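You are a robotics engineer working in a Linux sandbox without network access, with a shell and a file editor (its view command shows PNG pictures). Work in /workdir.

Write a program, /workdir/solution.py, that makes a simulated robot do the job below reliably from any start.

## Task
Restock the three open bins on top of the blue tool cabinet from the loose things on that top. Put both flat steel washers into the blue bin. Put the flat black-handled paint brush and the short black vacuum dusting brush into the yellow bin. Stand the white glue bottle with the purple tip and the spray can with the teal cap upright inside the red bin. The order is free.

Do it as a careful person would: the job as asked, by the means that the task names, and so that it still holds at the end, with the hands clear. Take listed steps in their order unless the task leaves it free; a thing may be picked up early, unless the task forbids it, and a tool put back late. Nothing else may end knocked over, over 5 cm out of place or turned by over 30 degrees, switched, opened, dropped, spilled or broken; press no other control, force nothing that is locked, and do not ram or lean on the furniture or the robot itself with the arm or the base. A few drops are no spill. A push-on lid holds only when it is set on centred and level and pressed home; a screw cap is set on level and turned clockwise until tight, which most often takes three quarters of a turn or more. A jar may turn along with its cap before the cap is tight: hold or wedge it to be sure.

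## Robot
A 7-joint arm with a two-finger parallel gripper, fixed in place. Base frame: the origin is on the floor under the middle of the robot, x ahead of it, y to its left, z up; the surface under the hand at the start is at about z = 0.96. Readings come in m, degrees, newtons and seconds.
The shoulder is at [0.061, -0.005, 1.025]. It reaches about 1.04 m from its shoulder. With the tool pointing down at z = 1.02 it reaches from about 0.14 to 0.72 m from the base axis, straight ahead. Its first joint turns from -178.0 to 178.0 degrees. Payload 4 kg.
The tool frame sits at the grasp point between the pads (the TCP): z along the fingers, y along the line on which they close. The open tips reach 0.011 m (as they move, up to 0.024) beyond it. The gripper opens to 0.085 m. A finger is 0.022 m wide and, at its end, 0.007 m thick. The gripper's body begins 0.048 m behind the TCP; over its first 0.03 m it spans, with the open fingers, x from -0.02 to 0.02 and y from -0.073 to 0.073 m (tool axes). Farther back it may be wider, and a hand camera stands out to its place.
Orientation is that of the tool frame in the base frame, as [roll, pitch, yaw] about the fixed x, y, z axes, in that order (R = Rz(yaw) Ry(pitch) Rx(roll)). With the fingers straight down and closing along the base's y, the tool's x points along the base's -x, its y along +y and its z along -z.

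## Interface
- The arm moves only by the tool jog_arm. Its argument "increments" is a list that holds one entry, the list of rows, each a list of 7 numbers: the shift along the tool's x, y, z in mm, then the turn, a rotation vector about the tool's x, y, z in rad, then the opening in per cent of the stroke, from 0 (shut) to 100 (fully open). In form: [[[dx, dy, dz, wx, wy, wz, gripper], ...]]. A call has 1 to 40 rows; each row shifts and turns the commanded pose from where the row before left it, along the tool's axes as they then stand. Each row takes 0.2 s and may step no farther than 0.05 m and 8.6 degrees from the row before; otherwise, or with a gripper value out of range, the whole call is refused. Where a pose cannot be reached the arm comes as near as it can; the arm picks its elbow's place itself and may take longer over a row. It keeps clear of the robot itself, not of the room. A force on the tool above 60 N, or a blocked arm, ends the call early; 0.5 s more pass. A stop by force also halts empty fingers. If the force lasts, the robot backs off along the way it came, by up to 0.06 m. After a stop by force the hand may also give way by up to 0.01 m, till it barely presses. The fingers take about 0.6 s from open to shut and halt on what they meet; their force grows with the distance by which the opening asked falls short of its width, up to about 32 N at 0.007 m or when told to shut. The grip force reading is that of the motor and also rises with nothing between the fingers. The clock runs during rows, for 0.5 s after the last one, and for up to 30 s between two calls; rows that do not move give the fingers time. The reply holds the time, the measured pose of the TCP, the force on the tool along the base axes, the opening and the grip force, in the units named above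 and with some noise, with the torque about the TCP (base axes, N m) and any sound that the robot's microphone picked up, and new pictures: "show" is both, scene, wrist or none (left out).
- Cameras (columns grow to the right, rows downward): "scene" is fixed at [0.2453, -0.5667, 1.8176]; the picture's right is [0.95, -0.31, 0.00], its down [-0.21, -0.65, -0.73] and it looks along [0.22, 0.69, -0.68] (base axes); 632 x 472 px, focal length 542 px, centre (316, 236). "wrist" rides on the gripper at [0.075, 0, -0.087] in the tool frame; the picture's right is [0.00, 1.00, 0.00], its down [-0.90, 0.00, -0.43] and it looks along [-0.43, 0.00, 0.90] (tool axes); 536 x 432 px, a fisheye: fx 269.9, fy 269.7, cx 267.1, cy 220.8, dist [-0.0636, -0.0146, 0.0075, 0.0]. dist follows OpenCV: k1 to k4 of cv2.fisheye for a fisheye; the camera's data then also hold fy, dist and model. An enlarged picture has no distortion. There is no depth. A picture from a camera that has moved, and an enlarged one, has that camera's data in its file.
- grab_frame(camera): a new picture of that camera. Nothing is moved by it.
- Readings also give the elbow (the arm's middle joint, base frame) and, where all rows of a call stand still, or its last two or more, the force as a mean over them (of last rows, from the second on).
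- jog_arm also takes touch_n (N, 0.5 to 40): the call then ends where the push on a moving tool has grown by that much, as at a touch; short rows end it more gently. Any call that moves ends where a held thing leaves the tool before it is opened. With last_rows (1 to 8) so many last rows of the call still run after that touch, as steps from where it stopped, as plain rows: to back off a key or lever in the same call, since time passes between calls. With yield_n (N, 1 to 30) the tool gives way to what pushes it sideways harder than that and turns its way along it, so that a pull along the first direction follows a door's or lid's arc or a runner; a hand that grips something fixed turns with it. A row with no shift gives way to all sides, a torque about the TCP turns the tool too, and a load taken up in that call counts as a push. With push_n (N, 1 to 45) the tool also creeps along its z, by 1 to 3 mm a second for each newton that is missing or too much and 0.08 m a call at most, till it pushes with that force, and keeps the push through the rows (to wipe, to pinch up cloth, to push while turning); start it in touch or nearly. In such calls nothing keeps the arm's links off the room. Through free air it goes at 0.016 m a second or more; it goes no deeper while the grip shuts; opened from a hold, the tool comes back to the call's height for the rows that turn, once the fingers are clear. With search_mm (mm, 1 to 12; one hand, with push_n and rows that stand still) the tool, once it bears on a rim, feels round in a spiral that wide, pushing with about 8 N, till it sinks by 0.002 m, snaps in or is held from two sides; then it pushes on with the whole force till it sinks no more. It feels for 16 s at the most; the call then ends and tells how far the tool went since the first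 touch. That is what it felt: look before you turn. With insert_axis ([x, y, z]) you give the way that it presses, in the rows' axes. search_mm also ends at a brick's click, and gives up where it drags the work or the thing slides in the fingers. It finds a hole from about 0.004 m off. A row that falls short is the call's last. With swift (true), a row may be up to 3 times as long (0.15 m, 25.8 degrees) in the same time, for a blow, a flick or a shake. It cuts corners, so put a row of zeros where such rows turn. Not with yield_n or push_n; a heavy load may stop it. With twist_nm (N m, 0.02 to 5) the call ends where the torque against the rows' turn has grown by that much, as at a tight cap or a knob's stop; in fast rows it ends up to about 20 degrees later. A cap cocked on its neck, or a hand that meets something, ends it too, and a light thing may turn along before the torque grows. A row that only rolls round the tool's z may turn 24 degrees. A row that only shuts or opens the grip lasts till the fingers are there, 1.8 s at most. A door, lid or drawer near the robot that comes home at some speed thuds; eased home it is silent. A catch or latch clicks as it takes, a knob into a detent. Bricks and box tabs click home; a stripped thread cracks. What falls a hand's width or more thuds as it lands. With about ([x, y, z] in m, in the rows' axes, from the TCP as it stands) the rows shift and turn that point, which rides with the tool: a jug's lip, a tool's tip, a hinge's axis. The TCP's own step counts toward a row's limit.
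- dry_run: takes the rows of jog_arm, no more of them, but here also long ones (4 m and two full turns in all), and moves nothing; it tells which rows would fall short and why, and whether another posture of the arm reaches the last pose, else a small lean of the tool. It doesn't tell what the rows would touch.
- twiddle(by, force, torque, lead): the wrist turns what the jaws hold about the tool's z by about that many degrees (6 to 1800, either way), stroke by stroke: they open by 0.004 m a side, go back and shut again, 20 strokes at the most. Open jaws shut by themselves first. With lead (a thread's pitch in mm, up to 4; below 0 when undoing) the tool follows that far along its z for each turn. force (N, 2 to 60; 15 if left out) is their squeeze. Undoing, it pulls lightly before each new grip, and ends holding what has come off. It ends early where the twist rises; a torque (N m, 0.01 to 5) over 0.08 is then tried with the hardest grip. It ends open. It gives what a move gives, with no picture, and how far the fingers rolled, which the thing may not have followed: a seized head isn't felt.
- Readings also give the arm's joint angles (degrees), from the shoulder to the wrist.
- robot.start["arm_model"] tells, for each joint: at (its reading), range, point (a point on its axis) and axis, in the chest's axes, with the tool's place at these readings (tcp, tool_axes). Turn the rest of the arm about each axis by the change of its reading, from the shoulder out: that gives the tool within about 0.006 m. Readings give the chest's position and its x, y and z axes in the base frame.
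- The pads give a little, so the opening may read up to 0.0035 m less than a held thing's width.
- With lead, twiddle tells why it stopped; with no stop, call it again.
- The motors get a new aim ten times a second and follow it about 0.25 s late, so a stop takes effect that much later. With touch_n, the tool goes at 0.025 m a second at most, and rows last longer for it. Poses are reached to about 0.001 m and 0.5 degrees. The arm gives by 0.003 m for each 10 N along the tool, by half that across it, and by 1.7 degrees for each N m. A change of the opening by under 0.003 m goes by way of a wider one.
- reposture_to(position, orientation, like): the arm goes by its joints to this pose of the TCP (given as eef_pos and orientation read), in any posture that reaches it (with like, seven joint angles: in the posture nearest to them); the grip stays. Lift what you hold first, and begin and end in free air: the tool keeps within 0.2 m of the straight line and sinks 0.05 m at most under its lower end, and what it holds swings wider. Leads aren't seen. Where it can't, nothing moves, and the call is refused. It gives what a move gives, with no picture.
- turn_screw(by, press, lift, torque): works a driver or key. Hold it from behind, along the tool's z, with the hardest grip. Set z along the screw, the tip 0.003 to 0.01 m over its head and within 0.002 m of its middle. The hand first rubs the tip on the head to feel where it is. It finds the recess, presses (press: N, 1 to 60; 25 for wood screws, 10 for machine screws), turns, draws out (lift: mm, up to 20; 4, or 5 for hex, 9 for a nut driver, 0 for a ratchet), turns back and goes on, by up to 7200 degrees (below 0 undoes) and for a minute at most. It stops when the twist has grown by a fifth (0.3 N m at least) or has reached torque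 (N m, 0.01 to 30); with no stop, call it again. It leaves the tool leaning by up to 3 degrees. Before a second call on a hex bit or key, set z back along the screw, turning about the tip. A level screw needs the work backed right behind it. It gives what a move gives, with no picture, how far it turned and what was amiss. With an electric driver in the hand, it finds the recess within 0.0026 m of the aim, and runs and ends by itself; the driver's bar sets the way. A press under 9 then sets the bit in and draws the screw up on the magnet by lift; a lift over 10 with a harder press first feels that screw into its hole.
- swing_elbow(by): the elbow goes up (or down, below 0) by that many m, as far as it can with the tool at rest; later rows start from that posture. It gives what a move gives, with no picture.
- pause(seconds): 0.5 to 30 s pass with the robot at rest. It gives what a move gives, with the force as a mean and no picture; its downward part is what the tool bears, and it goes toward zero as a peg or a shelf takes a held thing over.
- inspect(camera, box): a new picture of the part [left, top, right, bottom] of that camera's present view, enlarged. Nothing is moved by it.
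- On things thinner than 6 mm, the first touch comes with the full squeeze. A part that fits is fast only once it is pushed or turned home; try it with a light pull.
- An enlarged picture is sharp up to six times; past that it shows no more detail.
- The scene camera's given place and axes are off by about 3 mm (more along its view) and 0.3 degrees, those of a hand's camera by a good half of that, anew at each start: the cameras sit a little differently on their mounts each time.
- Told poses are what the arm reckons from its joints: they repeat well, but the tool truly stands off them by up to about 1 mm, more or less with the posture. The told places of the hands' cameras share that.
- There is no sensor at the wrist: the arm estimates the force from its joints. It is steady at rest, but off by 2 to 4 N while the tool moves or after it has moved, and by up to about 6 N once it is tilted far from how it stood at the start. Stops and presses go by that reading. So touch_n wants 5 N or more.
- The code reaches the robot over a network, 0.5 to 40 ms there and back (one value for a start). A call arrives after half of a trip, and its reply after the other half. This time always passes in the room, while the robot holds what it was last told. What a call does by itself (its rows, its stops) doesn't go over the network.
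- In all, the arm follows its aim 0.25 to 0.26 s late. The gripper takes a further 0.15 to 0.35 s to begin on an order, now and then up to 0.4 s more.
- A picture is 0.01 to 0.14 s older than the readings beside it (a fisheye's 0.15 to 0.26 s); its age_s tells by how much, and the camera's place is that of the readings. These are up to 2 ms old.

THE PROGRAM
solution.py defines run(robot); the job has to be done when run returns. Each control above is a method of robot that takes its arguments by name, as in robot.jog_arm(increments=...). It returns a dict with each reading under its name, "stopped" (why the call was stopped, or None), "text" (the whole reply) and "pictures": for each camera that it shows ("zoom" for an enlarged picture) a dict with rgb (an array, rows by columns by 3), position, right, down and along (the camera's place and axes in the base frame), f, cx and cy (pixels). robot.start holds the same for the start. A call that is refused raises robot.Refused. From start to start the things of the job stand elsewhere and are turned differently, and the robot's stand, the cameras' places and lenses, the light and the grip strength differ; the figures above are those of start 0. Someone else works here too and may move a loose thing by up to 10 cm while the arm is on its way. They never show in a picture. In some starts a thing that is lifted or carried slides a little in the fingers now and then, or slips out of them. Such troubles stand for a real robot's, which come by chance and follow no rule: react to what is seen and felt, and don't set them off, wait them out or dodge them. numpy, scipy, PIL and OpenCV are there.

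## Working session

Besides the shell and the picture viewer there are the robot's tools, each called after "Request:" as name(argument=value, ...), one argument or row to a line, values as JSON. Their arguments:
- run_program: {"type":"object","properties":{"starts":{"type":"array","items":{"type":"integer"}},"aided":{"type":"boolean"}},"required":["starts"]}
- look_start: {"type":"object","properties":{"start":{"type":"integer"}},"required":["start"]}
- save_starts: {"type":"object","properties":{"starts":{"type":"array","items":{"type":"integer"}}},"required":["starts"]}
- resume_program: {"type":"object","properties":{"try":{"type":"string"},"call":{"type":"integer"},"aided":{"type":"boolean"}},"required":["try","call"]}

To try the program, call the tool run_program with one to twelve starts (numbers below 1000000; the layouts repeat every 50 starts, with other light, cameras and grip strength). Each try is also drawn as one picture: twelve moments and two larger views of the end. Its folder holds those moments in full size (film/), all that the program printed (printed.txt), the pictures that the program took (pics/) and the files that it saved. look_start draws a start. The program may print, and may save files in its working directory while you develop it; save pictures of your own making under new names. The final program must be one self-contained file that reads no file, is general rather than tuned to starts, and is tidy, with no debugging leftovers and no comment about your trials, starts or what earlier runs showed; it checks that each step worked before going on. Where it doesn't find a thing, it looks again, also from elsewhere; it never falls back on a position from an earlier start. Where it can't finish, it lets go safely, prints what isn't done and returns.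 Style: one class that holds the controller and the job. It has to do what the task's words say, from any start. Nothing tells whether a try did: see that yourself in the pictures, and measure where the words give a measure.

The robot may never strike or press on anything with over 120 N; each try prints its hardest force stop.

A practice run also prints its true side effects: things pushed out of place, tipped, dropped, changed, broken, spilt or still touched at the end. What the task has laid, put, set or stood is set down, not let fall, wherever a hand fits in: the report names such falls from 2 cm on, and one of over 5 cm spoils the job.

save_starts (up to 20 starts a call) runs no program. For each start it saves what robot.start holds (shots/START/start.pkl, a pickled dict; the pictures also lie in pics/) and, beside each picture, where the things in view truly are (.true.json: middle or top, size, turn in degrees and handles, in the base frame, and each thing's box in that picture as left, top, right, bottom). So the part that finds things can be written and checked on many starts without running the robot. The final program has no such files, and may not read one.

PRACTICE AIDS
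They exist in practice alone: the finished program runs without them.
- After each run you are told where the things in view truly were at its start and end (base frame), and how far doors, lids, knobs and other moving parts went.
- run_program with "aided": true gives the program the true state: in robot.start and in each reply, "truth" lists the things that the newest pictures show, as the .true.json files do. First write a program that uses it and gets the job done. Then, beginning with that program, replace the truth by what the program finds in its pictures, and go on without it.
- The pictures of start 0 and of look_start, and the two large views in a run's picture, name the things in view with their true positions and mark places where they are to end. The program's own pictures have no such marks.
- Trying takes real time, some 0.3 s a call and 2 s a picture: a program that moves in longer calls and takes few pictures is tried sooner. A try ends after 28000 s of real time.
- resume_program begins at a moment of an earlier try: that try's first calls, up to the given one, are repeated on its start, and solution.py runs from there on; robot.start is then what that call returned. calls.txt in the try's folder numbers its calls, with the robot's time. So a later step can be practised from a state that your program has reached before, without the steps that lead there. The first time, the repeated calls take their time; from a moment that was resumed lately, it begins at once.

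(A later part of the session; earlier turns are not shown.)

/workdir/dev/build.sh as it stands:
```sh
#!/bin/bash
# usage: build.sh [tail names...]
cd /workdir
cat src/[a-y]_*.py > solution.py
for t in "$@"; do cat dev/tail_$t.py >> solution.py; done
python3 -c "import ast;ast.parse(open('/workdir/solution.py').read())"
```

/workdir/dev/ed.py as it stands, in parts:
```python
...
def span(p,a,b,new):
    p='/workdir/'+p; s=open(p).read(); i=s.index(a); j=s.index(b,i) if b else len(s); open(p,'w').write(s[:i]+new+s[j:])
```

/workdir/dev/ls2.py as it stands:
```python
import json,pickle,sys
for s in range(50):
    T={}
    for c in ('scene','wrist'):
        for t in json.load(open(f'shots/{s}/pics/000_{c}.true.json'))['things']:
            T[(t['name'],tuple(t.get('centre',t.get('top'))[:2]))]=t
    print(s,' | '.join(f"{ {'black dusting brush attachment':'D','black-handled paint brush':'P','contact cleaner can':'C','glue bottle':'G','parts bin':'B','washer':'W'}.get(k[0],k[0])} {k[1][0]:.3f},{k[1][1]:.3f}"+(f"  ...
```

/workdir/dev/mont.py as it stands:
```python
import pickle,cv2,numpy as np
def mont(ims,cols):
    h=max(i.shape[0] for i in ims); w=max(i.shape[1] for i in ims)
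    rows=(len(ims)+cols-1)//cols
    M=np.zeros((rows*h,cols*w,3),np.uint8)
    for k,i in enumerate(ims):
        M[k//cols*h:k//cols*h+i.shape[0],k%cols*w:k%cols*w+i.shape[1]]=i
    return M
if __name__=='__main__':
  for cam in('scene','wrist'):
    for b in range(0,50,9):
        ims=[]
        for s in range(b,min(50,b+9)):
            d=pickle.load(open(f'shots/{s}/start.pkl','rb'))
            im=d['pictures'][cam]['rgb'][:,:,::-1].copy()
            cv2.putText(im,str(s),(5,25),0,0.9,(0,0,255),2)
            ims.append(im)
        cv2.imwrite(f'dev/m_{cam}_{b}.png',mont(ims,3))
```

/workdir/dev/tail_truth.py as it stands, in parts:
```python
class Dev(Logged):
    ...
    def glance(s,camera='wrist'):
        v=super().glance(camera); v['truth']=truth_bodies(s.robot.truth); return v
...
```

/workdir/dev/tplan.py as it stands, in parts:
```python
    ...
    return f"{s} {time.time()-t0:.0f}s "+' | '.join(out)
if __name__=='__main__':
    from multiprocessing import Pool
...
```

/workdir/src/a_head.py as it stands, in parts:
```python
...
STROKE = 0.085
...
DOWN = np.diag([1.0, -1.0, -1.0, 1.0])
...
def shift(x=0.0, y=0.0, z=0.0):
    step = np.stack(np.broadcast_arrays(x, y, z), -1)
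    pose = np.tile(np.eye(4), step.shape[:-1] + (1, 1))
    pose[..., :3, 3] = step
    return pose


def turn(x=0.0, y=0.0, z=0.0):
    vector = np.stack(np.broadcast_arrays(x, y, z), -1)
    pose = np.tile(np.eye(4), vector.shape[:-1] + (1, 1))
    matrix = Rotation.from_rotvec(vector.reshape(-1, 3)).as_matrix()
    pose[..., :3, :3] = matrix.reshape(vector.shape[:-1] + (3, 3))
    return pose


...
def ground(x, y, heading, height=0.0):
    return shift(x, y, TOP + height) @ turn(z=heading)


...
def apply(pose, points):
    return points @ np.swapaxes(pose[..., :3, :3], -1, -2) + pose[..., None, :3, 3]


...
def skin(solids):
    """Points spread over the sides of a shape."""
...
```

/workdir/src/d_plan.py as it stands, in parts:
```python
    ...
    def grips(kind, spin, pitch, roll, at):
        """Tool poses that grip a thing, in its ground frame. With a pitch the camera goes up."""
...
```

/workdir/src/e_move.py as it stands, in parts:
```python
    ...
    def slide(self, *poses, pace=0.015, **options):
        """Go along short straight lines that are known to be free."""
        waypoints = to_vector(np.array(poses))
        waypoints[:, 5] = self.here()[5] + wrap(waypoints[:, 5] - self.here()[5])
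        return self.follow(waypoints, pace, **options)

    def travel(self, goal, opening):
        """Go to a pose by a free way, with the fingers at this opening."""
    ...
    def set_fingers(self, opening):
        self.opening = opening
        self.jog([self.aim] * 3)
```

```bash
cd /workdir && cat > dev/tail_wash.py <<'EOF'
class Dev(Logged):
    def T(s):
        return min([t for t in s.robot.truth if t['name']=='washer'],key=lambda t:np.linalg.norm(t['centre'][:2]-s.p))
    def run(s):
        s.travel(ground(0.48, 0, 0, 0.34) @ turn(y=-0.44) @ DOWN, STROKE); s.glance('scene'); s.p=home=np.array([0.459,0.054])
        s.travel(ground(*s.p, 0, 0.25) @ DOWN, 0.038)
        for pitch in (0,0.3):
          for pre in (0,0.0015,0.004):
            line=f'pitch {pitch} pre {pre}:'
            for target in (0.0225,0.0215,0.0205,0.019):
              line+=f'  {target} '
              for rep in range(5):
                s.p=np.array(s.T()['centre'][:2]); yaw=s.random.uniform(-0.3,0.3)
                goal=ground(*s.p,yaw)@s.grips('washer',0,pitch,0,0)
                s.slide(shift(z=0.02)@goal,shift(z=0.003)@goal)
                s.slide(shift(z=-0.005)@goal,pace=0.001,touch_n=6)
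                if pre: s.slide(shift(z=-pre)@s.aim)
                s.set_fingers(target); f=s.reading['finger_force']; w=s.reading['gripper_width']
                up=shift(*(home-s.p),0.015)@goal
                s.slide(shift(z=0.015)@goal,pace=0.008); s.slide(*[shift(-0.04,0,0)@up,up]*4,pace=0.02)
                t=s.T(); ok=t['centre'][2]>0.973
                line+=('+' if ok else 'C' if w<0.0229 else 'S')+(f'{f:.0f}' if rep==0 else '')
                if t['tilt']>45: line+='!'
                s.slide(shift(z=-0.014)@up,pace=0.005); s.set_fingers(0.038); s.slide(up)
            print(line)
EOF
dev/build.sh log wash
```

```text
(no output)
```

Request:
run_program(
  starts=[6],
  aided=true,
)

```text
start 6: the program ran to its end; ended at 1983 s after 1043 calls; force stops 0; side effects: none; picture: runs/013_start6/film.png
truly, at the start (base frame, m): washer middle [0.459, 0.054, 0.961], turned 140.0 degrees; parts bin middle [0.707, -0.02, 1.022], turned -90.0 degrees; washer middle [0.419, -0.039, 0.961], turned -95.0 degrees; black-handled paint brush middle [0.581, 0.1, 0.966], turned -90.0 degrees; parts bin middle [0.707, 0.2, 1.022], turned -90.0 degrees; black dusting brush attachment middle [0.508, 0.202, 0.979], turned -87.0 degrees; glue bottle middle [0.538, -0.103, 1.047], turned -45.0 degrees; parts bin top [0.716, -0.2, 0.964], turned -89.0 degrees; contact cleaner can middle [0.433, -0.288, 1.041], turned 146.0 degrees
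truly, at the end (base frame, m): washer middle [0.457, 0.054, 0.961], turned 112.0 degrees; parts bin middle [0.707, -0.02, 1.022], turned -90.0 degrees; washer middle [0.419, -0.039, 0.961], turned -95.0 degrees; black-handled paint brush middle [0.581, 0.1, 0.966], turned -90.0 degrees; parts bin middle [0.707, 0.2, 1.022], turned -90.0 degrees; black dusting brush attachment middle [0.508, 0.202, 0.979], turned -87.0 degrees; glue bottle middle [0.538, -0.103, 1.047], turned -45.0 degrees; parts bin top [0.716, -0.2, 0.964], turned -89.0 degrees; contact cleaner can middle [0.433, -0.288, 1.041], turned 146.0 degrees; top tool cabinet drawer middle [0.508, -0.02, 0.841], slid to 0.0 (shut 0.0, open 0.375); second tool cabinet drawer middle [0.508, -0.02, 0.694], slid to 0.0 (shut 0.0, open 0.375); lid middle [0.433, -0.288, 1.113], turned 146.0 degrees; parts bin middle [0.716, -0.2, 1.022], turned -89.0 degrees
truly, parts that move: top tool cabinet drawer slides from 0 (shut) to 375 (open) mm: 0 at the start, 0 to 0 on the way, 0 at the end; second tool cabinet drawer slides from 0 (shut) to 375 (open) mm: 0 at the start, 0 to 0 on the way, 0 at the end; third tool cabinet drawer slides from 0 (shut) to 375 (open) mm: 0 at the start, 0 to 0 on the way, 0 at the end
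pitch 0 pre 0:  0.0225 +3++++  0.0215 C4++S+  0.0205 +15+SCS  0.019 +23SC++
pitch 0 pre 0.0015:  0.0225 +3++++  0.0215 +11+S+S  0.0205 S16+++S  0.019 +23S+++
pitch 0 pre 0.004:  0.0225 S38++SS  0.0215 +11++++  0.0205 +16S+++  0.019 +24SSSS
pitch 0.3 pre 0:  0.0225 +4++++  0.0215 +6++++  0.0205 +11++++  0.019 +19+SSC
pitch 0.3 pre 0.0015:  0.0225 S13++++  0.0215 +8S+++  0.0205 +12++++  0.019 +23S+++
pitch 0.3 pre 0.004:  0.0225 +4+++S  0.0215 +7+++S  0.0205 +15+S++  0.019 +22++++
```

```bash
cd /workdir && cat > dev/wa.py <<'EOF'
import sys,pickle,numpy as np
from scipy.spatial.transform import Rotation as Ro
st,L=pickle.load(open(f'/workdir/runs/{sys.argv[1]}/log.pkl','rb'))
L=[l for l in L if l[0]=='jog_arm']; rows=[]
def W(r): return min([t for t in r['truth'] if t['name']=='washer'],key=lambda t:np.linalg.norm(np.array(t['centre'])-r['eef_pos']))
for i in range(1,len(L)-3):
    g=L[i][1]['increments'][0][0][6]*0.85; g0=L[i-1][1]['increments'][0][0][6]*0.85
    if g<25 and g0>30:
        r=L[i][2]; t=W(r); ok=W(L[i+2][2])['centre'][2]>0.973
        rows.append((ok,g,(r['orientation'][0]%360)-180,r['orientation'][1],(t['yaw']-r['orientation'][2])%360,1000*r['gripper_width'],r['finger_force'],r['force'][2],1000*(r['eef_pos'][2]-0.98),1000*L[i+1][2]['gripper_width'],L[i+1][2]['finger_force'],W(L[i+1][2])['tilt'],W(L[i+2][2])['tilt'],r['force'][1]-L[i-1][2]['force'][1],(L[i+1][2]['stopped'] or '')[:17],(L[i+2][2]['stopped'] or '')[:17]))
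for r in rows:
    if not r[0]: print(*[f'{v:.1f}' if not isinstance(v,str) else v for v in r[1:]])
A=np.array([r[:14] for r in rows],float); ok=A[:,0]>0
for k,n in enumerate('g roll pitch yaw w ff fz z w2 ff2 t1 t2 dfy'.split()): print(n,A[ok,k+1].mean().round(2),A[ok,k+1].std().round(2),'|',A[~ok,k+1].mean().round(2),A[~ok,k+1].std().round(2))
for N in (1,2,4,6,8,10,12,16,24): print(N,abs(((ok-ok.mean())*np.exp(1j*N*np.radians(A[:,4]))).sum()).round(1),end='; ')
EOF
python3 dev/wa.py 013_start6
```

```text
21.5 -0.2 -0.2 128.8 22.4 3.9 6.4 5.5 21.3 0.1 0.0 0.0 -0.2 stopped in row 3: 
21.5 0.0 0.0 140.4 23.6 10.4 3.6 3.7 23.6 11.0 0.0 0.0 -1.6  stopped in row 11
20.5 0.0 -0.2 135.0 23.1 12.3 3.5 3.8 23.1 12.5 0.0 0.0 0.5  stopped in row 4:
20.5 0.1 -0.8 130.2 20.1 4.2 10.0 6.2 24.0 0.1 0.0 0.0 1.3 stopped in row 3: 
20.5 -0.2 -0.5 106.2 23.1 15.6 3.5 4.0 23.1 15.1 0.0 0.0 0.6  stopped in row 17
19.0 0.0 -0.3 101.3 23.6 23.1 4.2 3.9 23.6 23.2 0.0 0.0 0.2  stopped in row 9:
19.0 0.1 -0.7 113.2 17.2 0.4 7.2 6.4 21.9 0.0 0.0 0.0 -0.3 stopped in row 3: 
21.5 -0.3 -0.4 83.7 24.0 8.7 7.9 3.9 20.7 0.0 0.0 0.0 -1.2 stopped in row 4: 
21.5 0.0 -0.4 94.8 24.0 10.6 8.1 3.7 24.0 10.1 0.0 0.0 0.5  stopped in row 18
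20.5 -0.1 -0.1 101.5 23.6 15.6 7.6 3.7 23.6 15.0 0.0 0.0 0.1  
20.5 0.0 -0.1 110.8 23.6 12.6 6.6 3.9 19.6 0.1 0.0 0.0 -1.2 stopped in row 4: 
19.0 0.1 -0.1 111.2 23.6 24.9 5.9 3.8 23.6 24.7 1.0 0.0 0.0  stopped in row 12
22.5 0.2 -0.3 100.9 23.6 38.3 13.1 4.0 22.4 0.2 0.0 0.0 1.0 stopped in row 3: 
22.5 0.0 -0.1 104.5 23.1 38.1 10.0 3.8 22.8 0.0 0.0 0.0 3.4 stopped in row 3: 
22.5 -0.2 0.2 103.7 23.1 37.4 9.5 3.9 22.4 0.2 0.0 0.0 2.6 stopped in row 3: 
20.5 0.0 -0.3 92.8 24.0 15.7 10.5 3.9 24.0 15.8 0.0 0.0 -0.5  stopped in row 12
19.0 -0.1 -0.4 95.7 24.0 23.6 10.8 4.0 19.2 0.0 0.0 0.0 0.3 stopped in row 5: 
19.0 0.0 -0.5 84.9 24.0 23.8 11.0 3.8 24.0 23.0 0.0 0.0 1.0  stopped in row 16
19.0 0.1 -0.5 94.3 24.0 22.1 12.3 4.1 24.0 22.3 0.0 0.0 -0.2  stopped in row 6:
19.0 0.0 -0.5 96.6 23.6 22.6 10.4 3.8 23.6 22.8 0.0 0.0 -1.5  stopped in row 6:
19.0 0.0 -17.3 59.1 24.0 26.1 4.3 6.1 18.9 0.1 0.0 0.0 -0.2 stopped in row 5: 
19.0 -0.1 -17.5 67.5 23.1 18.3 5.9 7.0 17.2 0.1 0.0 0.0 0.1 stopped in row 3: 
19.0 0.0 -17.4 81.1 19.2 0.4 7.4 8.2 19.2 0.1 0.0 0.0 0.8  
22.5 0.0 -17.6 71.2 23.1 12.9 8.8 5.9 22.4 0.1 0.0 0.0 0.2 stopped in row 5: 
21.5 0.0 -17.7 74.5 23.1 7.5 8.9 6.2 23.1 7.4 0.0 0.0 -1.3  stopped in row 6:
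19.0 0.1 -17.1 98.9 23.1 22.4 9.4 5.8 23.1 22.3 0.0 0.0 -1.4  stopped in row 10
22.5 -0.1 -17.5 115.5 23.6 4.4 11.5 5.9 23.6 4.0 0.0 1.0 1.9  
21.5 0.0 -17.4 96.9 23.6 8.4 9.7 6.1 23.6 9.0 0.0 0.0 -0.9  stopped in row 8:
20.5 0.0 -17.6 107.6 23.1 12.0 11.2 5.9 23.1 11.6 0.0 0.0 0.1  stopped in row 11
g 21.0 1.26 | 20.48 1.32
roll -0.02 0.07 | -0.02 0.11
pitch -9.79 8.54 | -5.63 7.94
yaw 100.29 23.05 | 100.1 19.12
w 23.61 0.64 | 23.01 1.52
ff 11.6 7.04 | 16.42 10.37
fz 7.81 2.99 | 8.25 2.71
z 5.02 1.09 | 4.86 1.26
w2 23.55 0.35 | 22.37 1.83
ff2 11.47 7.14 | 8.65 9.08
t1 0.09 0.28 | 0.03 0.18
t2 0.15 0.39 | 0.03 0.18
dfy -0.13 1.33 | 0.14 1.16
1 0.5; 2 1.9; 4 4.6; 6 5.8; 8 8.1; 10 7.1; 12 3.6; 16 3.0; 24 5.3; 
```

```bash
cd /workdir && cat > dev/tail_wash.py <<'EOF'
class Dev(Logged):
    def T(s):
        return min([t for t in s.robot.truth if t['name']=='washer'],key=lambda t:np.linalg.norm(t['centre'][:2]-s.p))
    def run(s):
        s.travel(ground(0.48, 0, 0, 0.34) @ turn(y=-0.44) @ DOWN, STROKE); s.glance('scene'); s.p=home=np.array([0.459,0.054])
        s.travel(ground(*s.p, 0, 0.25) @ DOWN, 0.038)
        for target in (0.0222,0.019):
              for rep in range(10):
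                s.p=np.array(s.T()['centre'][:2]); yaw=s.random.uniform(-0.5,0.5)
                goal=ground(*s.p,yaw)@s.grips('washer',0,0,0,0)
                s.slide(shift(z=0.02)@goal,shift(z=0.003)@goal)
                s.slide(shift(z=-0.005)@goal,pace=0.001,touch_n=6)
                s.slide(shift(z=-0.001)@s.aim)
                pic=lambda: s.robot.inspect(camera='wrist',box=[222,215,312,305])
                s.set_fingers(0.027); pic()
                s.set_fingers(target); pic()
                up=shift(*(home-s.p),0.015)@goal
                s.slide(shift(z=0.015)@goal,pace=0.008); pic()
                s.reading=s.robot.pause(seconds=10); pic()
                for k in range(2): s.slide(*[shift(-0.04,0,0)@up,up]*4,pace=0.02); pic()
                s.slide(shift(z=-0.014)@up,pace=0.005); s.set_fingers(0.038); s.slide(up)
EOF
dev/build.sh log wash
```

```text
(no output)
```

Request:
run_program(
  starts=[6],
  aided=true,
)

```text
start 6: the program ran to its end; ended at 688 s after 363 calls; force stops 0; side effects: none; picture: runs/014_start6/film.png
truly, at the start (base frame, m): washer middle [0.459, 0.054, 0.961], turned 140.0 degrees; parts bin middle [0.707, -0.02, 1.022], turned -90.0 degrees; washer middle [0.419, -0.039, 0.961], turned -95.0 degrees; black-handled paint brush middle [0.581, 0.1, 0.966], turned -90.0 degrees; parts bin middle [0.707, 0.2, 1.022], turned -90.0 degrees; black dusting brush attachment middle [0.508, 0.202, 0.979], turned -87.0 degrees; glue bottle middle [0.538, -0.103, 1.047], turned -45.0 degrees; parts bin top [0.716, -0.2, 0.964], turned -89.0 degrees; contact cleaner can middle [0.433, -0.288, 1.041], turned 146.0 degrees
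truly, at the end (base frame, m): washer middle [0.458, 0.059, 0.961], turned 154.0 degrees; parts bin middle [0.707, -0.02, 1.022], turned -90.0 degrees; washer middle [0.419, -0.039, 0.961], turned -95.0 degrees; black-handled paint brush middle [0.581, 0.1, 0.966], turned -90.0 degrees; parts bin middle [0.707, 0.2, 1.022], turned -90.0 degrees; black dusting brush attachment middle [0.508, 0.202, 0.979], turned -87.0 degrees; glue bottle middle [0.538, -0.103, 1.047], turned -45.0 degrees; parts bin top [0.716, -0.2, 0.964], turned -89.0 degrees; contact cleaner can middle [0.433, -0.288, 1.041], turned 146.0 degrees; top tool cabinet drawer middle [0.508, -0.02, 0.841], slid to 0.0 (shut 0.0, open 0.375); second tool cabinet drawer middle [0.508, -0.02, 0.694], slid to 0.0 (shut 0.0, open 0.375); lid middle [0.433, -0.288, 1.113], turned 146.0 degrees; parts bin middle [0.716, -0.2, 1.022], turned -89.0 degrees
truly, parts that move: top tool cabinet drawer slides from 0 (shut) to 375 (open) mm: 0 at the start, 0 to 0 on the way, 0 at the end; second tool cabinet drawer slides from 0 (shut) to 375 (open) mm: 0 at the start, 0 to 0 on the way, 0 at the end; third tool cabinet drawer slides from 0 (shut) to 375 (open) mm: 0 at the start, 0 to 0 on the way, 0 at the end
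```

```bash
cd /workdir && cat > dev/wb.py <<'EOF'
import sys,pickle,numpy as np,cv2
sys.path.insert(0,'dev'); from mont import mont
st,L=pickle.load(open(f'/workdir/runs/{sys.argv[1]}/log.pkl','rb'))
ims=[];info=[]
for n,k,r in L:
    if 'eef_pos' in r: last=r
    if n=='inspect':
        ims.append(r['pictures']['zoom']['rgb'][:,:,::-1].copy()); t=min([t for t in r['truth'] if t['name']=='washer'],key=lambda t:np.linalg.norm(np.array(t['centre'])-last['eef_pos']))
        info.append((last['gripper_width'],last['finger_force'],(t['yaw']-last['orientation'][2])%360))
for j in range(0,len(ims),6): print(j//6,f'{info[j+1][2]:.0f}',' '.join(f'{1000*w:.1f}/{f:.0f}' for w,f,y in info[j:j+6]))
sel=[int(a) for a in sys.argv[2:]]
cv2.imwrite('dev/v.png',mont([cv2.resize(ims[6*j+k],None,fx=0.5,fy=0.5,interpolation=cv2.INTER_AREA) for j in sel for k in range(6)],6))
pickle.dump(ims,open('dev/wims.pkl','wb'))
EOF
python3 dev/wb.py 014_start6 0 10 11
```

```text
0 134 25.2/0 23.1/4 23.1/4 23.1/3 23.1/3 23.1/4
1 155 27.5/1 24.0/5 24.0/6 24.0/6 23.6/5 23.6/5
2 173 26.9/0 23.6/5 23.6/6 23.6/5 23.6/5 21.9/0
3 171 27.2/0 23.6/5 23.6/6 23.6/5 23.6/6 23.6/5
4 124 25.2/1 24.0/8 24.0/8 24.0/8 24.0/8 23.1/7
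5 128 27.2/1 23.6/5 23.6/6 23.6/6 23.6/5 23.6/5
6 145 25.2/0 24.0/8 24.0/8 24.0/8 24.0/8 24.0/8
7 136 26.9/1 23.1/5 23.1/5 23.1/4 23.1/5 23.1/5
8 146 27.5/2 24.0/6 24.0/5 24.0/5 24.0/5 24.0/6
9 122 25.2/0 24.0/8 24.0/8 24.0/9 24.0/8 24.0/8
10 131 25.2/1 23.6/23 16.3/0 19.6/0 19.6/0 19.6/0
11 180 27.5/1 24.0/22 8.8/0 18.9/0 18.9/0 18.9/0
12 132 26.9/1 23.6/22 23.6/23 23.6/22 23.6/23 23.6/22
13 180 27.5/0 24.0/23 24.0/23 24.0/24 24.0/23 24.0/24
14 139 27.2/1 23.6/21 23.6/22 23.6/22 18.9/0 18.9/0
15 169 27.5/0 23.6/23 23.6/23 23.6/23 23.6/23 23.6/23
16 128 26.9/1 23.6/24 23.6/24 23.6/24 16.8/0 18.9/0
17 148 27.2/0 24.0/23 16.8/0 18.9/0 18.9/0 18.9/0
18 163 27.2/0 23.1/21 23.1/21 23.1/21 23.1/21 23.1/21
19 156 25.2/0 23.6/24 23.6/25 18.9/0 18.9/0 18.9/0
```

View /workdir/dev/v.png

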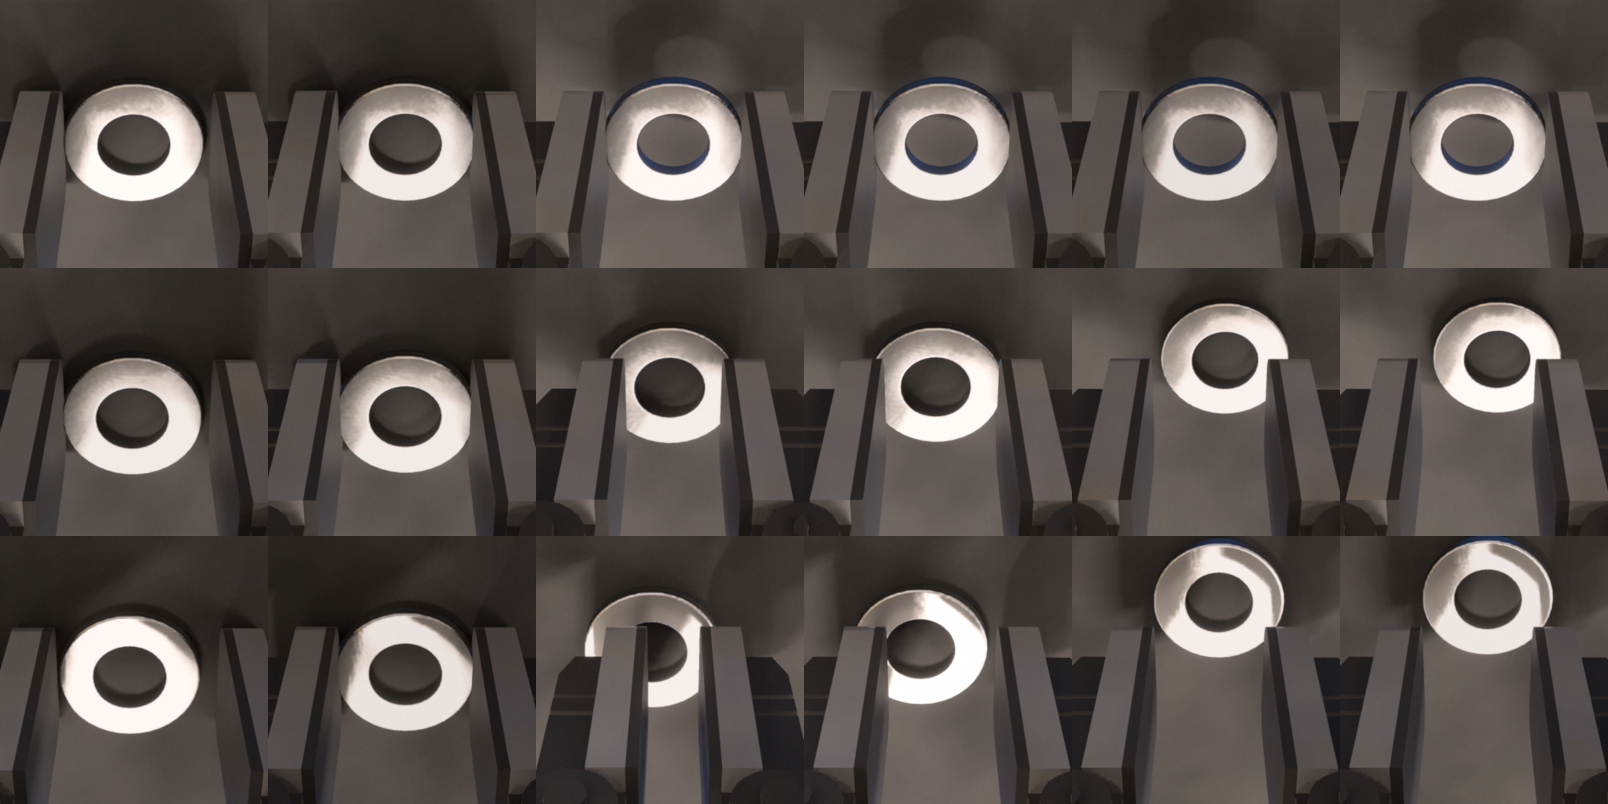

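```bash
cd /workdir && cat > dev/tail_wash.py <<'EOF'
class Dev(Logged):
    def T(s):
        return min([t for t in s.robot.truth if t['name']=='washer'],key=lambda t:np.linalg.norm(t['centre'][:2]-s.p))
    def run(s):
        s.travel(ground(0.48, 0, 0, 0.34) @ turn(y=-0.44) @ DOWN, STROKE); s.glance('scene'); s.p=home=np.array([0.459,0.054])
        s.travel(ground(*s.p, 0, 0.25) @ DOWN, 0.038)
        for pitch,push in ((0.25,0),(0.25,0.008),(0.5,0),(0.5,0.008),(0.7,0.008)):
              line=f'{pitch} {push}: '
              for rep in range(8):
                s.p=np.array(s.T()['centre'][:2]); yaw=s.random.uniform(-0.5,0.5)
                goal=ground(*s.p,yaw)@s.grips('washer',0,pitch,0,0)
                s.slide(shift(z=0.02)@goal,shift(z=0.003)@goal)
                s.slide(shift(z=-0.005)@goal,pace=0.001,touch_n=6)
                s.slide(shift(z=-0.001)@s.aim)
                s.set_fingers(0.0222)
                flat=ground(*home,yaw)@s.grips('washer',0,0,0,0)@shift(0.0105)
                h=0.012*np.sin(pitch)
                s.slide(shift(z=0.012)@goal,shift(z=0.012)@flat@shift(-push),shift(z=h)@flat@shift(-push),pace=0.008); t0=s.T()['tilt']
                s.slide(shift(z=-0.002)@flat,pace=0.001); t1=s.T()['tilt']; fz=s.reading['force'][2]
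                up=shift(z=0.015)@flat
                s.slide(up,pace=0.008); s.set_fingers(0.019); s.slide(*[shift(-0.04,0,0)@up,up]*8,pace=0.02)
                line+=f"{t0}>{t1}{'+' if s.T()['centre'][2]>0.973 else 'S'} "
                s.slide(shift(z=-0.014)@up,pace=0.005); s.set_fingers(0.038); s.slide(up)
              print(line)
EOF
dev/build.sh log wash
```

```text
(no output)
```

Request:
run_program(
  starts=[6],
  aided=true,
)

```text
start 6: the program ran to its end; ended at 1228 s after 488 calls; force stops 0; side effects: none; picture: runs/015_start6/film.png
truly, at the start (base frame, m): washer middle [0.459, 0.054, 0.961], turned 140.0 degrees; parts bin middle [0.707, -0.02, 1.022], turned -90.0 degrees; washer middle [0.419, -0.039, 0.961], turned -95.0 degrees; black-handled paint brush middle [0.581, 0.1, 0.966], turned -90.0 degrees; parts bin middle [0.707, 0.2, 1.022], turned -90.0 degrees; black dusting brush attachment middle [0.508, 0.202, 0.979], turned -87.0 degrees; glue bottle middle [0.538, -0.103, 1.047], turned -45.0 degrees; parts bin top [0.716, -0.2, 0.964], turned -89.0 degrees; contact cleaner can middle [0.433, -0.288, 1.041], turned 146.0 degrees
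truly, at the end (base frame, m): washer middle [0.438, 0.055, 0.961], turned -173.0 degrees; parts bin middle [0.707, -0.02, 1.022], turned -90.0 degrees; washer middle [0.419, -0.039, 0.961], turned -95.0 degrees; black-handled paint brush middle [0.581, 0.1, 0.966], turned -90.0 degrees; parts bin middle [0.707, 0.2, 1.022], turned -90.0 degrees; black dusting brush attachment middle [0.508, 0.202, 0.979], turned -87.0 degrees; glue bottle middle [0.538, -0.103, 1.047], turned -45.0 degrees; parts bin top [0.716, -0.2, 0.964], turned -89.0 degrees; contact cleaner can middle [0.433, -0.288, 1.041], turned 146.0 degrees; top tool cabinet drawer middle [0.508, -0.02, 0.841], slid to 0.0 (shut 0.0, open 0.375); second tool cabinet drawer middle [0.508, -0.02, 0.694], slid to 0.0 (shut 0.0, open 0.375); parts bin middle [0.716, -0.2, 1.022], turned -89.0 degrees; lid middle [0.433, -0.288, 1.113], turned 146.0 degrees
truly, parts that move: top tool cabinet drawer slides from 0 (shut) to 375 (open) mm: 0 at the start, 0 to 0 on the way, 0 at the end; second tool cabinet drawer slides from 0 (shut) to 375 (open) mm: 0 at the start, 0 to 0 on the way, 0 at the end; third tool cabinet drawer slides from 0 (shut) to 375 (open) mm: 0 at the start, 0 to 0 on the way, 0 at the end
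0.25 0: 12>2S 0>0S 14>3S 0>0S 14>1+ 12>0S 0>0+ 0>0S 
0.25 0.008: 0>0S 14>2+ 14>1S 13>11S 14>1+ 14>1S 13>1S 13>0+ 
0.5 0: 25>2S 0>1S 29>4S 28>0+ 29>4S 28>4S 29>3S 29>0+ 
0.5 0.008: 0>2S 29>3+ 29>5S 28>0+ 28>0S 28>0S 25>0S 24>0S 
0.7 0.008: 40>3+ 40>2+ 38>0S 40>0S 41>5+ 40>0S 40>3S 41>1S
```

```bash
cd /workdir && cat > dev/tail_wash.py <<'EOF'
class Dev(Logged):
    def T(s):
        return min([t for t in s.robot.truth if t['name']=='washer'],key=lambda t:np.linalg.norm(t['centre'][:2]-s.p))
    def run(s):
        s.travel(ground(0.48, 0, 0, 0.34) @ turn(y=-0.44) @ DOWN, STROKE); s.glance('scene'); s.p=home=np.array([0.459,0.054])
        s.travel(ground(*s.p, 0, 0.25) @ DOWN, 0.038)
        for pitch,pre,seq in ((0,0.0007,(0.0221,)),(0,0.0007,(0.0255,0.0221)),(0,0.0007,(0.0257,0.0226)),(0.3,0.0007,(0.0255,0.0221)),(0.65,0.0007,(0.0255,0.0221)),(0.65,0.0007,(0.0255,0.019))):
              line=f'{pitch} {pre} {seq}: '
              for rep in range(30):
                s.p=np.array(s.T()['centre'][:2]); yaw=s.random.uniform(-0.3,0.3)
                goal=ground(*s.p,yaw)@s.grips('washer',0,pitch,0,0)
                s.slide(shift(z=0.015)@goal,shift(z=0.003)@goal)
                s.slide(shift(z=-0.005)@goal,pace=0.001,touch_n=6)
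                s.slide(shift(z=-pre)@s.aim)
                for o in seq: s.set_fingers(o)
                up=shift(*(home-s.p),0.015)@goal
                s.slide(shift(z=0.015)@goal,pace=0.005); first=s.T()['centre'][2]>0.973
                s.slide(*[shift(-0.05,0,0)@up,up]*4,pace=0.008)
                line+='+' if s.T()['centre'][2]>0.973 else 'S' if first else 'c'
                s.slide(shift(z=-0.014)@up,pace=0.005); s.set_fingers(0.038); s.slide(up)
              print(line)
EOF
dev/build.sh log wash
```

```text
(no output)
```

Request:
run_program(
  starts=[6],
  aided=true,
)

```text
start 6: the program ran to its end; ended at 4765 s after 1935 calls; force stops 0; side effects: none; picture: runs/016_start6/film.png
truly, at the start (base frame, m): washer middle [0.459, 0.054, 0.961], turned 140.0 degrees; parts bin middle [0.707, -0.02, 1.022], turned -90.0 degrees; washer middle [0.419, -0.039, 0.961], turned -95.0 degrees; black-handled paint brush middle [0.581, 0.1, 0.966], turned -90.0 degrees; parts bin middle [0.707, 0.2, 1.022], turned -90.0 degrees; black dusting brush attachment middle [0.508, 0.202, 0.979], turned -87.0 degrees; glue bottle middle [0.538, -0.103, 1.047], turned -45.0 degrees; parts bin top [0.716, -0.2, 0.964], turned -89.0 degrees; contact cleaner can middle [0.433, -0.288, 1.041], turned 146.0 degrees
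truly, at the end (base frame, m): washer middle [0.426, 0.06, 0.961], turned 78.0 degrees; parts bin middle [0.707, -0.02, 1.022], turned -90.0 degrees; washer middle [0.419, -0.039, 0.961], turned -95.0 degrees; black-handled paint brush middle [0.581, 0.1, 0.966], turned -90.0 degrees; parts bin middle [0.707, 0.2, 1.022], turned -90.0 degrees; black dusting brush attachment middle [0.508, 0.202, 0.979], turned -87.0 degrees; glue bottle middle [0.538, -0.103, 1.047], turned -45.0 degrees; parts bin top [0.716, -0.2, 0.964], turned -89.0 degrees; contact cleaner can middle [0.433, -0.288, 1.041], turned 146.0 degrees; top tool cabinet drawer middle [0.508, -0.02, 0.841], slid to 0.0 (shut 0.0, open 0.375); second tool cabinet drawer middle [0.508, -0.02, 0.694], slid to 0.0 (shut 0.0, open 0.375); lid middle [0.433, -0.288, 1.113], turned 146.0 degrees; parts bin middle [0.716, -0.2, 1.022], turned -89.0 degrees
truly, parts that move: top tool cabinet drawer slides from 0 (shut) to 375 (open) mm: 0 at the start, 0 to 0 on the way, 0 at the end; second tool cabinet drawer slides from 0 (shut) to 375 (open) mm: 0 at the start, 0 to 0 on the way, 0 at the end; third tool cabinet drawer slides from 0 (shut) to 375 (open) mm: 0 at the start, 0 to 0 on the way, 0 at the end
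0 0.0007 (0.0221,): ++S++++S++++c++++Sc+S++c+++cS+
0 0.0007 (0.0255, 0.0221): +++S++SS++++++++++++S+++++++++
0 0.0007 (0.0257, 0.0226): ++++S+++c+++S+++cc++c+c+++++cc
0.3 0.0007 (0.0255, 0.0221): +c+c+ccc+++++cS++cccc++c++++++
0.65 0.0007 (0.0255, 0.0221): +++++S++++S++++++++c+Sc++cc+S+
0.65 0.0007 (0.0255, 0.019): ++++SS++++S++++S+++++++++++++S
```

```bash
cd /workdir && python3 - <<'EOF'
import sys; sys.path.insert(0,'dev'); from ed import *
sub('dev/tail_wash.py',"s.p=home=np.array([0.459,0.054])","s.p=np.array([0.55,0.05]); s.p=home=np.array(s.T()['centre'][:2])")
span('dev/tail_wash.py',"        for pitch,pre,seq in","              line=","        for pitch,pre,seq in ((0,0.0007,(0.0255,0.0221)),(0,0.0007,(0.0255,0.019))):\n")
sub('dev/tail_wash.py',"s.slide(*[shift(-0.05,0,0)@up,up]*4","s.slide(*[shift(0,0,0.05)@up,up]*4")
EOF
dev/build.sh log wash; python3 dev/ls2.py | head -0; rm -f runs/01[3-6]_*/log.pkl
```

```text
Traceback (most recent call last):
  File "/workdir/dev/ls2.py", line 7, in <module>
    print(s,' | '.join(f"{ {'black dusting brush attachment':'D','black-handled paint brush':'P','contact cleaner can':'C','glue bottle':'G','parts bin':'B','washer':'W'}.get(k[0],k[0])} {k[1][0]:.3f},{k[1][1]:.3f}"+(f" {T[k].get('yaw',999):.0f}" if k[0] not in('washer','contact cleaner can') else '') for k in sorted(T) if k[0]!='lid'))
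    ~~~~~^^^^^^^^^^^^^^^^^^^^^^^^^^^^^^^^^^^^^^^^^^^^^^^^^^^^^^^^^^^^^^^^^^^^^^^^^^^^^^^^^^^^^^^^^^^^^^^^^^^^^^^^^^^^^^^^^^^^^^^^^^^^^^^^^^^^^^^^^^^^^^^^^^^^^^^^^^^^^^^^^^^^^^^^^^^^^^^^^^^^^^^^^^^^^^^^^^^^^^^^^^^^^^^^^^^^^^^^^^^^^^^^^^^^^^^^^^^^^^^^^^^^^^^^^^^^^^^^^^^^^^^^^^^^^^^^^^^^^^^^^^^^^^^^^^^^^^^^^^^^^^^^^^^^^^^^^^^^^^^^^^^^^^^^^
BrokenPipeError: [Errno 32] Broken pipe
```

Request:
run_program(
  starts=[5,0],
  aided=true,
)

```text
start 5: the program ran to its end; ended at 1620 s after 663 calls; force stops 0; side effects: none; picture: runs/017_start5/film.png
truly, at the start (base frame, m): washer middle [0.439, 0.191, 0.961], turned -174.0 degrees; parts bin middle [0.707, 0.03, 1.022], turned -90.0 degrees; washer middle [0.519, -0.03, 0.961], turned -153.0 degrees; black-handled paint brush middle [0.581, 0.15, 0.966], turned -90.0 degrees; parts bin middle [0.707, 0.25, 1.022], turned -90.0 degrees; black dusting brush attachment middle [0.508, 0.252, 0.979], turned -87.0 degrees; glue bottle middle [0.441, 0.127, 1.047], turned -54.0 degrees; contact cleaner can middle [0.439, -0.249, 1.041], turned 84.0 degrees; lid middle [0.439, -0.249, 1.113], turned 84.0 degrees
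truly, at the end (base frame, m): washer middle [0.439, 0.191, 0.961], turned -174.0 degrees; parts bin middle [0.692, 0.012, 1.022], turned -85.0 degrees; washer middle [0.519, -0.029, 0.961], turned -149.0 degrees; black-handled paint brush middle [0.581, 0.15, 0.966], turned -90.0 degrees; parts bin middle [0.707, 0.25, 1.022], turned -90.0 degrees; black dusting brush attachment middle [0.508, 0.252, 0.979], turned -87.0 degrees; glue bottle middle [0.441, 0.127, 1.047], turned -54.0 degrees; contact cleaner can middle [0.439, -0.249, 1.041], turned 84.0 degrees; top tool cabinet drawer middle [0.508, 0.03, 0.841], slid to 0.0 (shut 0.0, open 0.375); parts bin middle [0.647, -0.183, 1.022], turned 80.0 degrees; toothbrush middle [0.705, 0.208, 0.972], turned 0.0 degrees
truly, parts that move: top tool cabinet drawer slides from 0 (shut) to 375 (open) mm: 0 at the start, 0 to 0 on the way, 0 at the end; second tool cabinet drawer slides from 0 (shut) to 375 (open) mm: 0 at the start, 0 to 0 on the way, 0 at the end; third tool cabinet drawer slides from 0 (shut) to 375 (open) mm: 0 at the start, 0 to 0 on the way, 0 at the end
0 0.0007 (0.0255, 0.0221): +++cc+++++++++++++++++++++++++
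0 0.0007 (0.0255, 0.019): +++++++++c++++++++c+++++++++++

start 0: the program ran to its end; ended at 1645 s after 663 calls; force stops 0; side effects: none; picture: runs/017_start0/film.png
truly, at the start (base frame, m): washer middle [0.362, -0.086, 0.961], turned -111.0 degrees; parts bin middle [0.657, 0.03, 1.022], turned -90.0 degrees; washer middle [0.409, 0.181, 0.961], turned -120.0 degrees; black-handled paint brush middle [0.531, 0.15, 0.966], turned -90.0 degrees; parts bin middle [0.657, 0.25, 1.022], turned -90.0 degrees; black dusting brush attachment middle [0.458, 0.252, 0.979], turned -87.0 degrees; glue bottle middle [0.452, 0.069, 1.047], turned -167.0 degrees; parts bin top [0.602, -0.152, 0.964], turned -96.0 degrees; contact cleaner can middle [0.419, -0.082, 1.041], turned 170.0 degrees; lid middle [0.419, -0.082, 1.113], turned 170.0 degrees; toothbrush middle [0.655, 0.208, 0.972], turned 0.0 degrees
truly, at the end (base frame, m): washer middle [0.362, -0.086, 0.961], turned -111.0 degrees; parts bin middle [0.657, 0.03, 1.022], turned -90.0 degrees; washer middle [0.406, 0.182, 0.961], turned -118.0 degrees; black-handled paint brush middle [0.531, 0.15, 0.966], turned -90.0 degrees; parts bin middle [0.657, 0.25, 1.022], turned -90.0 degrees; black dusting brush attachment middle [0.458, 0.252, 0.979], turned -87.0 degrees; glue bottle middle [0.452, 0.069, 1.047], turned -167.0 degrees; parts bin top [0.602, -0.152, 0.964], turned -96.0 degrees; contact cleaner can middle [0.419, -0.082, 1.041], turned 170.0 degrees; top tool cabinet drawer middle [0.458, 0.03, 0.841], slid to 0.0 (shut 0.0, open 0.375); lid middle [0.419, -0.082, 1.113], turned 170.0 degrees; second tool cabinet drawer middle [0.458, 0.03, 0.694], slid to 0.0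 (shut 0.0, open 0.375); parts bin middle [0.602, -0.152, 1.022], turned -96.0 degrees
truly, parts that move: top tool cabinet drawer slides from 0 (shut) to 375 (open) mm: 0 at the start, 0 to 0 on the way, 0 at the end; second tool cabinet drawer slides from 0 (shut) to 375 (open) mm: 0 at the start, 0 to 0 on the way, 0 at the end
0 0.0007 (0.0255, 0.0221): +++c+++++++++c++++++++++++++++
0 0.0007 (0.0255, 0.019): +c+++c++++++c+++++++++++++++++
```

```bash
cd /workdir && cat dev/tplan.py; cat > dev/draw.py <<'EOF'
from lib import *
from mont import mont
LAY=pickle.load(open('/workdir/dev/lay.pkl','rb'))
def draw(bodies,title,S=750,c0=None):
    im=np.full((int(0.5*S),int(0.7*S),3),40,np.uint8); c=c0 if c0 is not None else [b for b in bodies if b.kind=='cabinet'][0].base[:2,3]
    for b in bodies:
        for so in b.solids[:4 if b.kind=='cabinet' else 9]:
            P=apply(b.base@b.rest,skin([so]))[:,:2]-c
            px=np.int32(np.column_stack([0.35-P[:,1],0.25-P[:,0]])*S*16)
            cv2.fillConvexPoly(im,cv2.convexHull(px),{'cabinet':(200,100,0),'bin':(0,160,160),'washer':(255,255,255),'paint brush':(0,255,0)}.get(b.kind,(150,150,150)),cv2.LINE_AA,4)
    cv2.putText(im,title,(25,45),0,0.8,(0,0,255),2); return im
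if __name__=='__main__':
    print(type(LAY),type(LAY[0]))
    ims=[]
    for s in map(int,sys.argv[1:]):
        L=LAY[s]; B=[]
        for x in (L.values() if isinstance(L,dict) else L): B+=list(x.values()) if isinstance(x,dict) else x if isinstance(x,list) else [x]
        ims.append(draw(B,str(s)))
    cv2.imwrite('/workdir/dev/v.png',mont(ims,3))
EOF
cd dev && python3 draw.py 21 17 27 14 47 15 19 41 45
```

```text
import os; os.environ['OMP_NUM_THREADS']=os.environ['OPENBLAS_NUM_THREADS']='1'
from lib import *
LAY=pickle.load(open('lay.pkl','rb'))
def one(s):
    d,T=start(s); R=Restocker(types.SimpleNamespace(start=d))
    cab,bins,things=LAY[s]
    R.cabinet=body('cabinet',cab.base); R.bins={c:body('bin',b.base) for c,b in bins.items()}; R.loose=[body(t.kind,t.base,t.rest) for t in things]
    R.contents['yellow']=[body('other',R.bins['yellow'].base@shift(-0.002,-0.042,0.004),solids=[(0,0,0.006,0.095,0.0075,0.006,0)])]
    t0=time.time(); out=[]
    for kind in JOB:
        for th in [t for t in R.loose if t.kind==kind]:
            N=[]; R.note=lambda *a:N.append(a)
            grip,ch,c=R.plan_grip(th)
            gate,spot,pc=R.placings(th,grip[None],ch[None]); hi,lo=R.obstacles(th)
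            r1=R.room(th.base@grip,JOB[kind].come,hi); r2=R.room(np.concatenate([spot,between(shift(z=NEAR)@spot[0],gate[0],20)]),JOB[kind].go,hi,apply(np.linalg.inv(grip)@th.rest,skin(th.solids))).min()
            R.loose=[t for t in R.loose if t is not th]; th.base=spot[0]@np.linalg.inv(grip); R.stowed.append(th)
            out.append(f"{kind[0]} c{c:.1f} p{np.degrees(N[-1][2][1]):.0f} r{r1*1000:.0f}/{r2*1000:.0f}"+('' if kind in TALL else f" t{np.degrees(np.arccos(min(1,th.base[2,2]))):.0f} h{(th.base[2,3]-0.964)*1000:.0f}"))
            th.base=ground(*th.base[:2,3],heading_of(th.base),0.004)
    return f"{s} {time.time()-t0:.0f}s "+' | '.join(out)
if __name__=='__main__':
    from multiprocessing import Pool
    for r in Pool(2).imap(one,[int(a) for a in sys.argv[1:]] or range(50)): print(r,flush=True)
<class 'dict'> <class 'tuple'>
```

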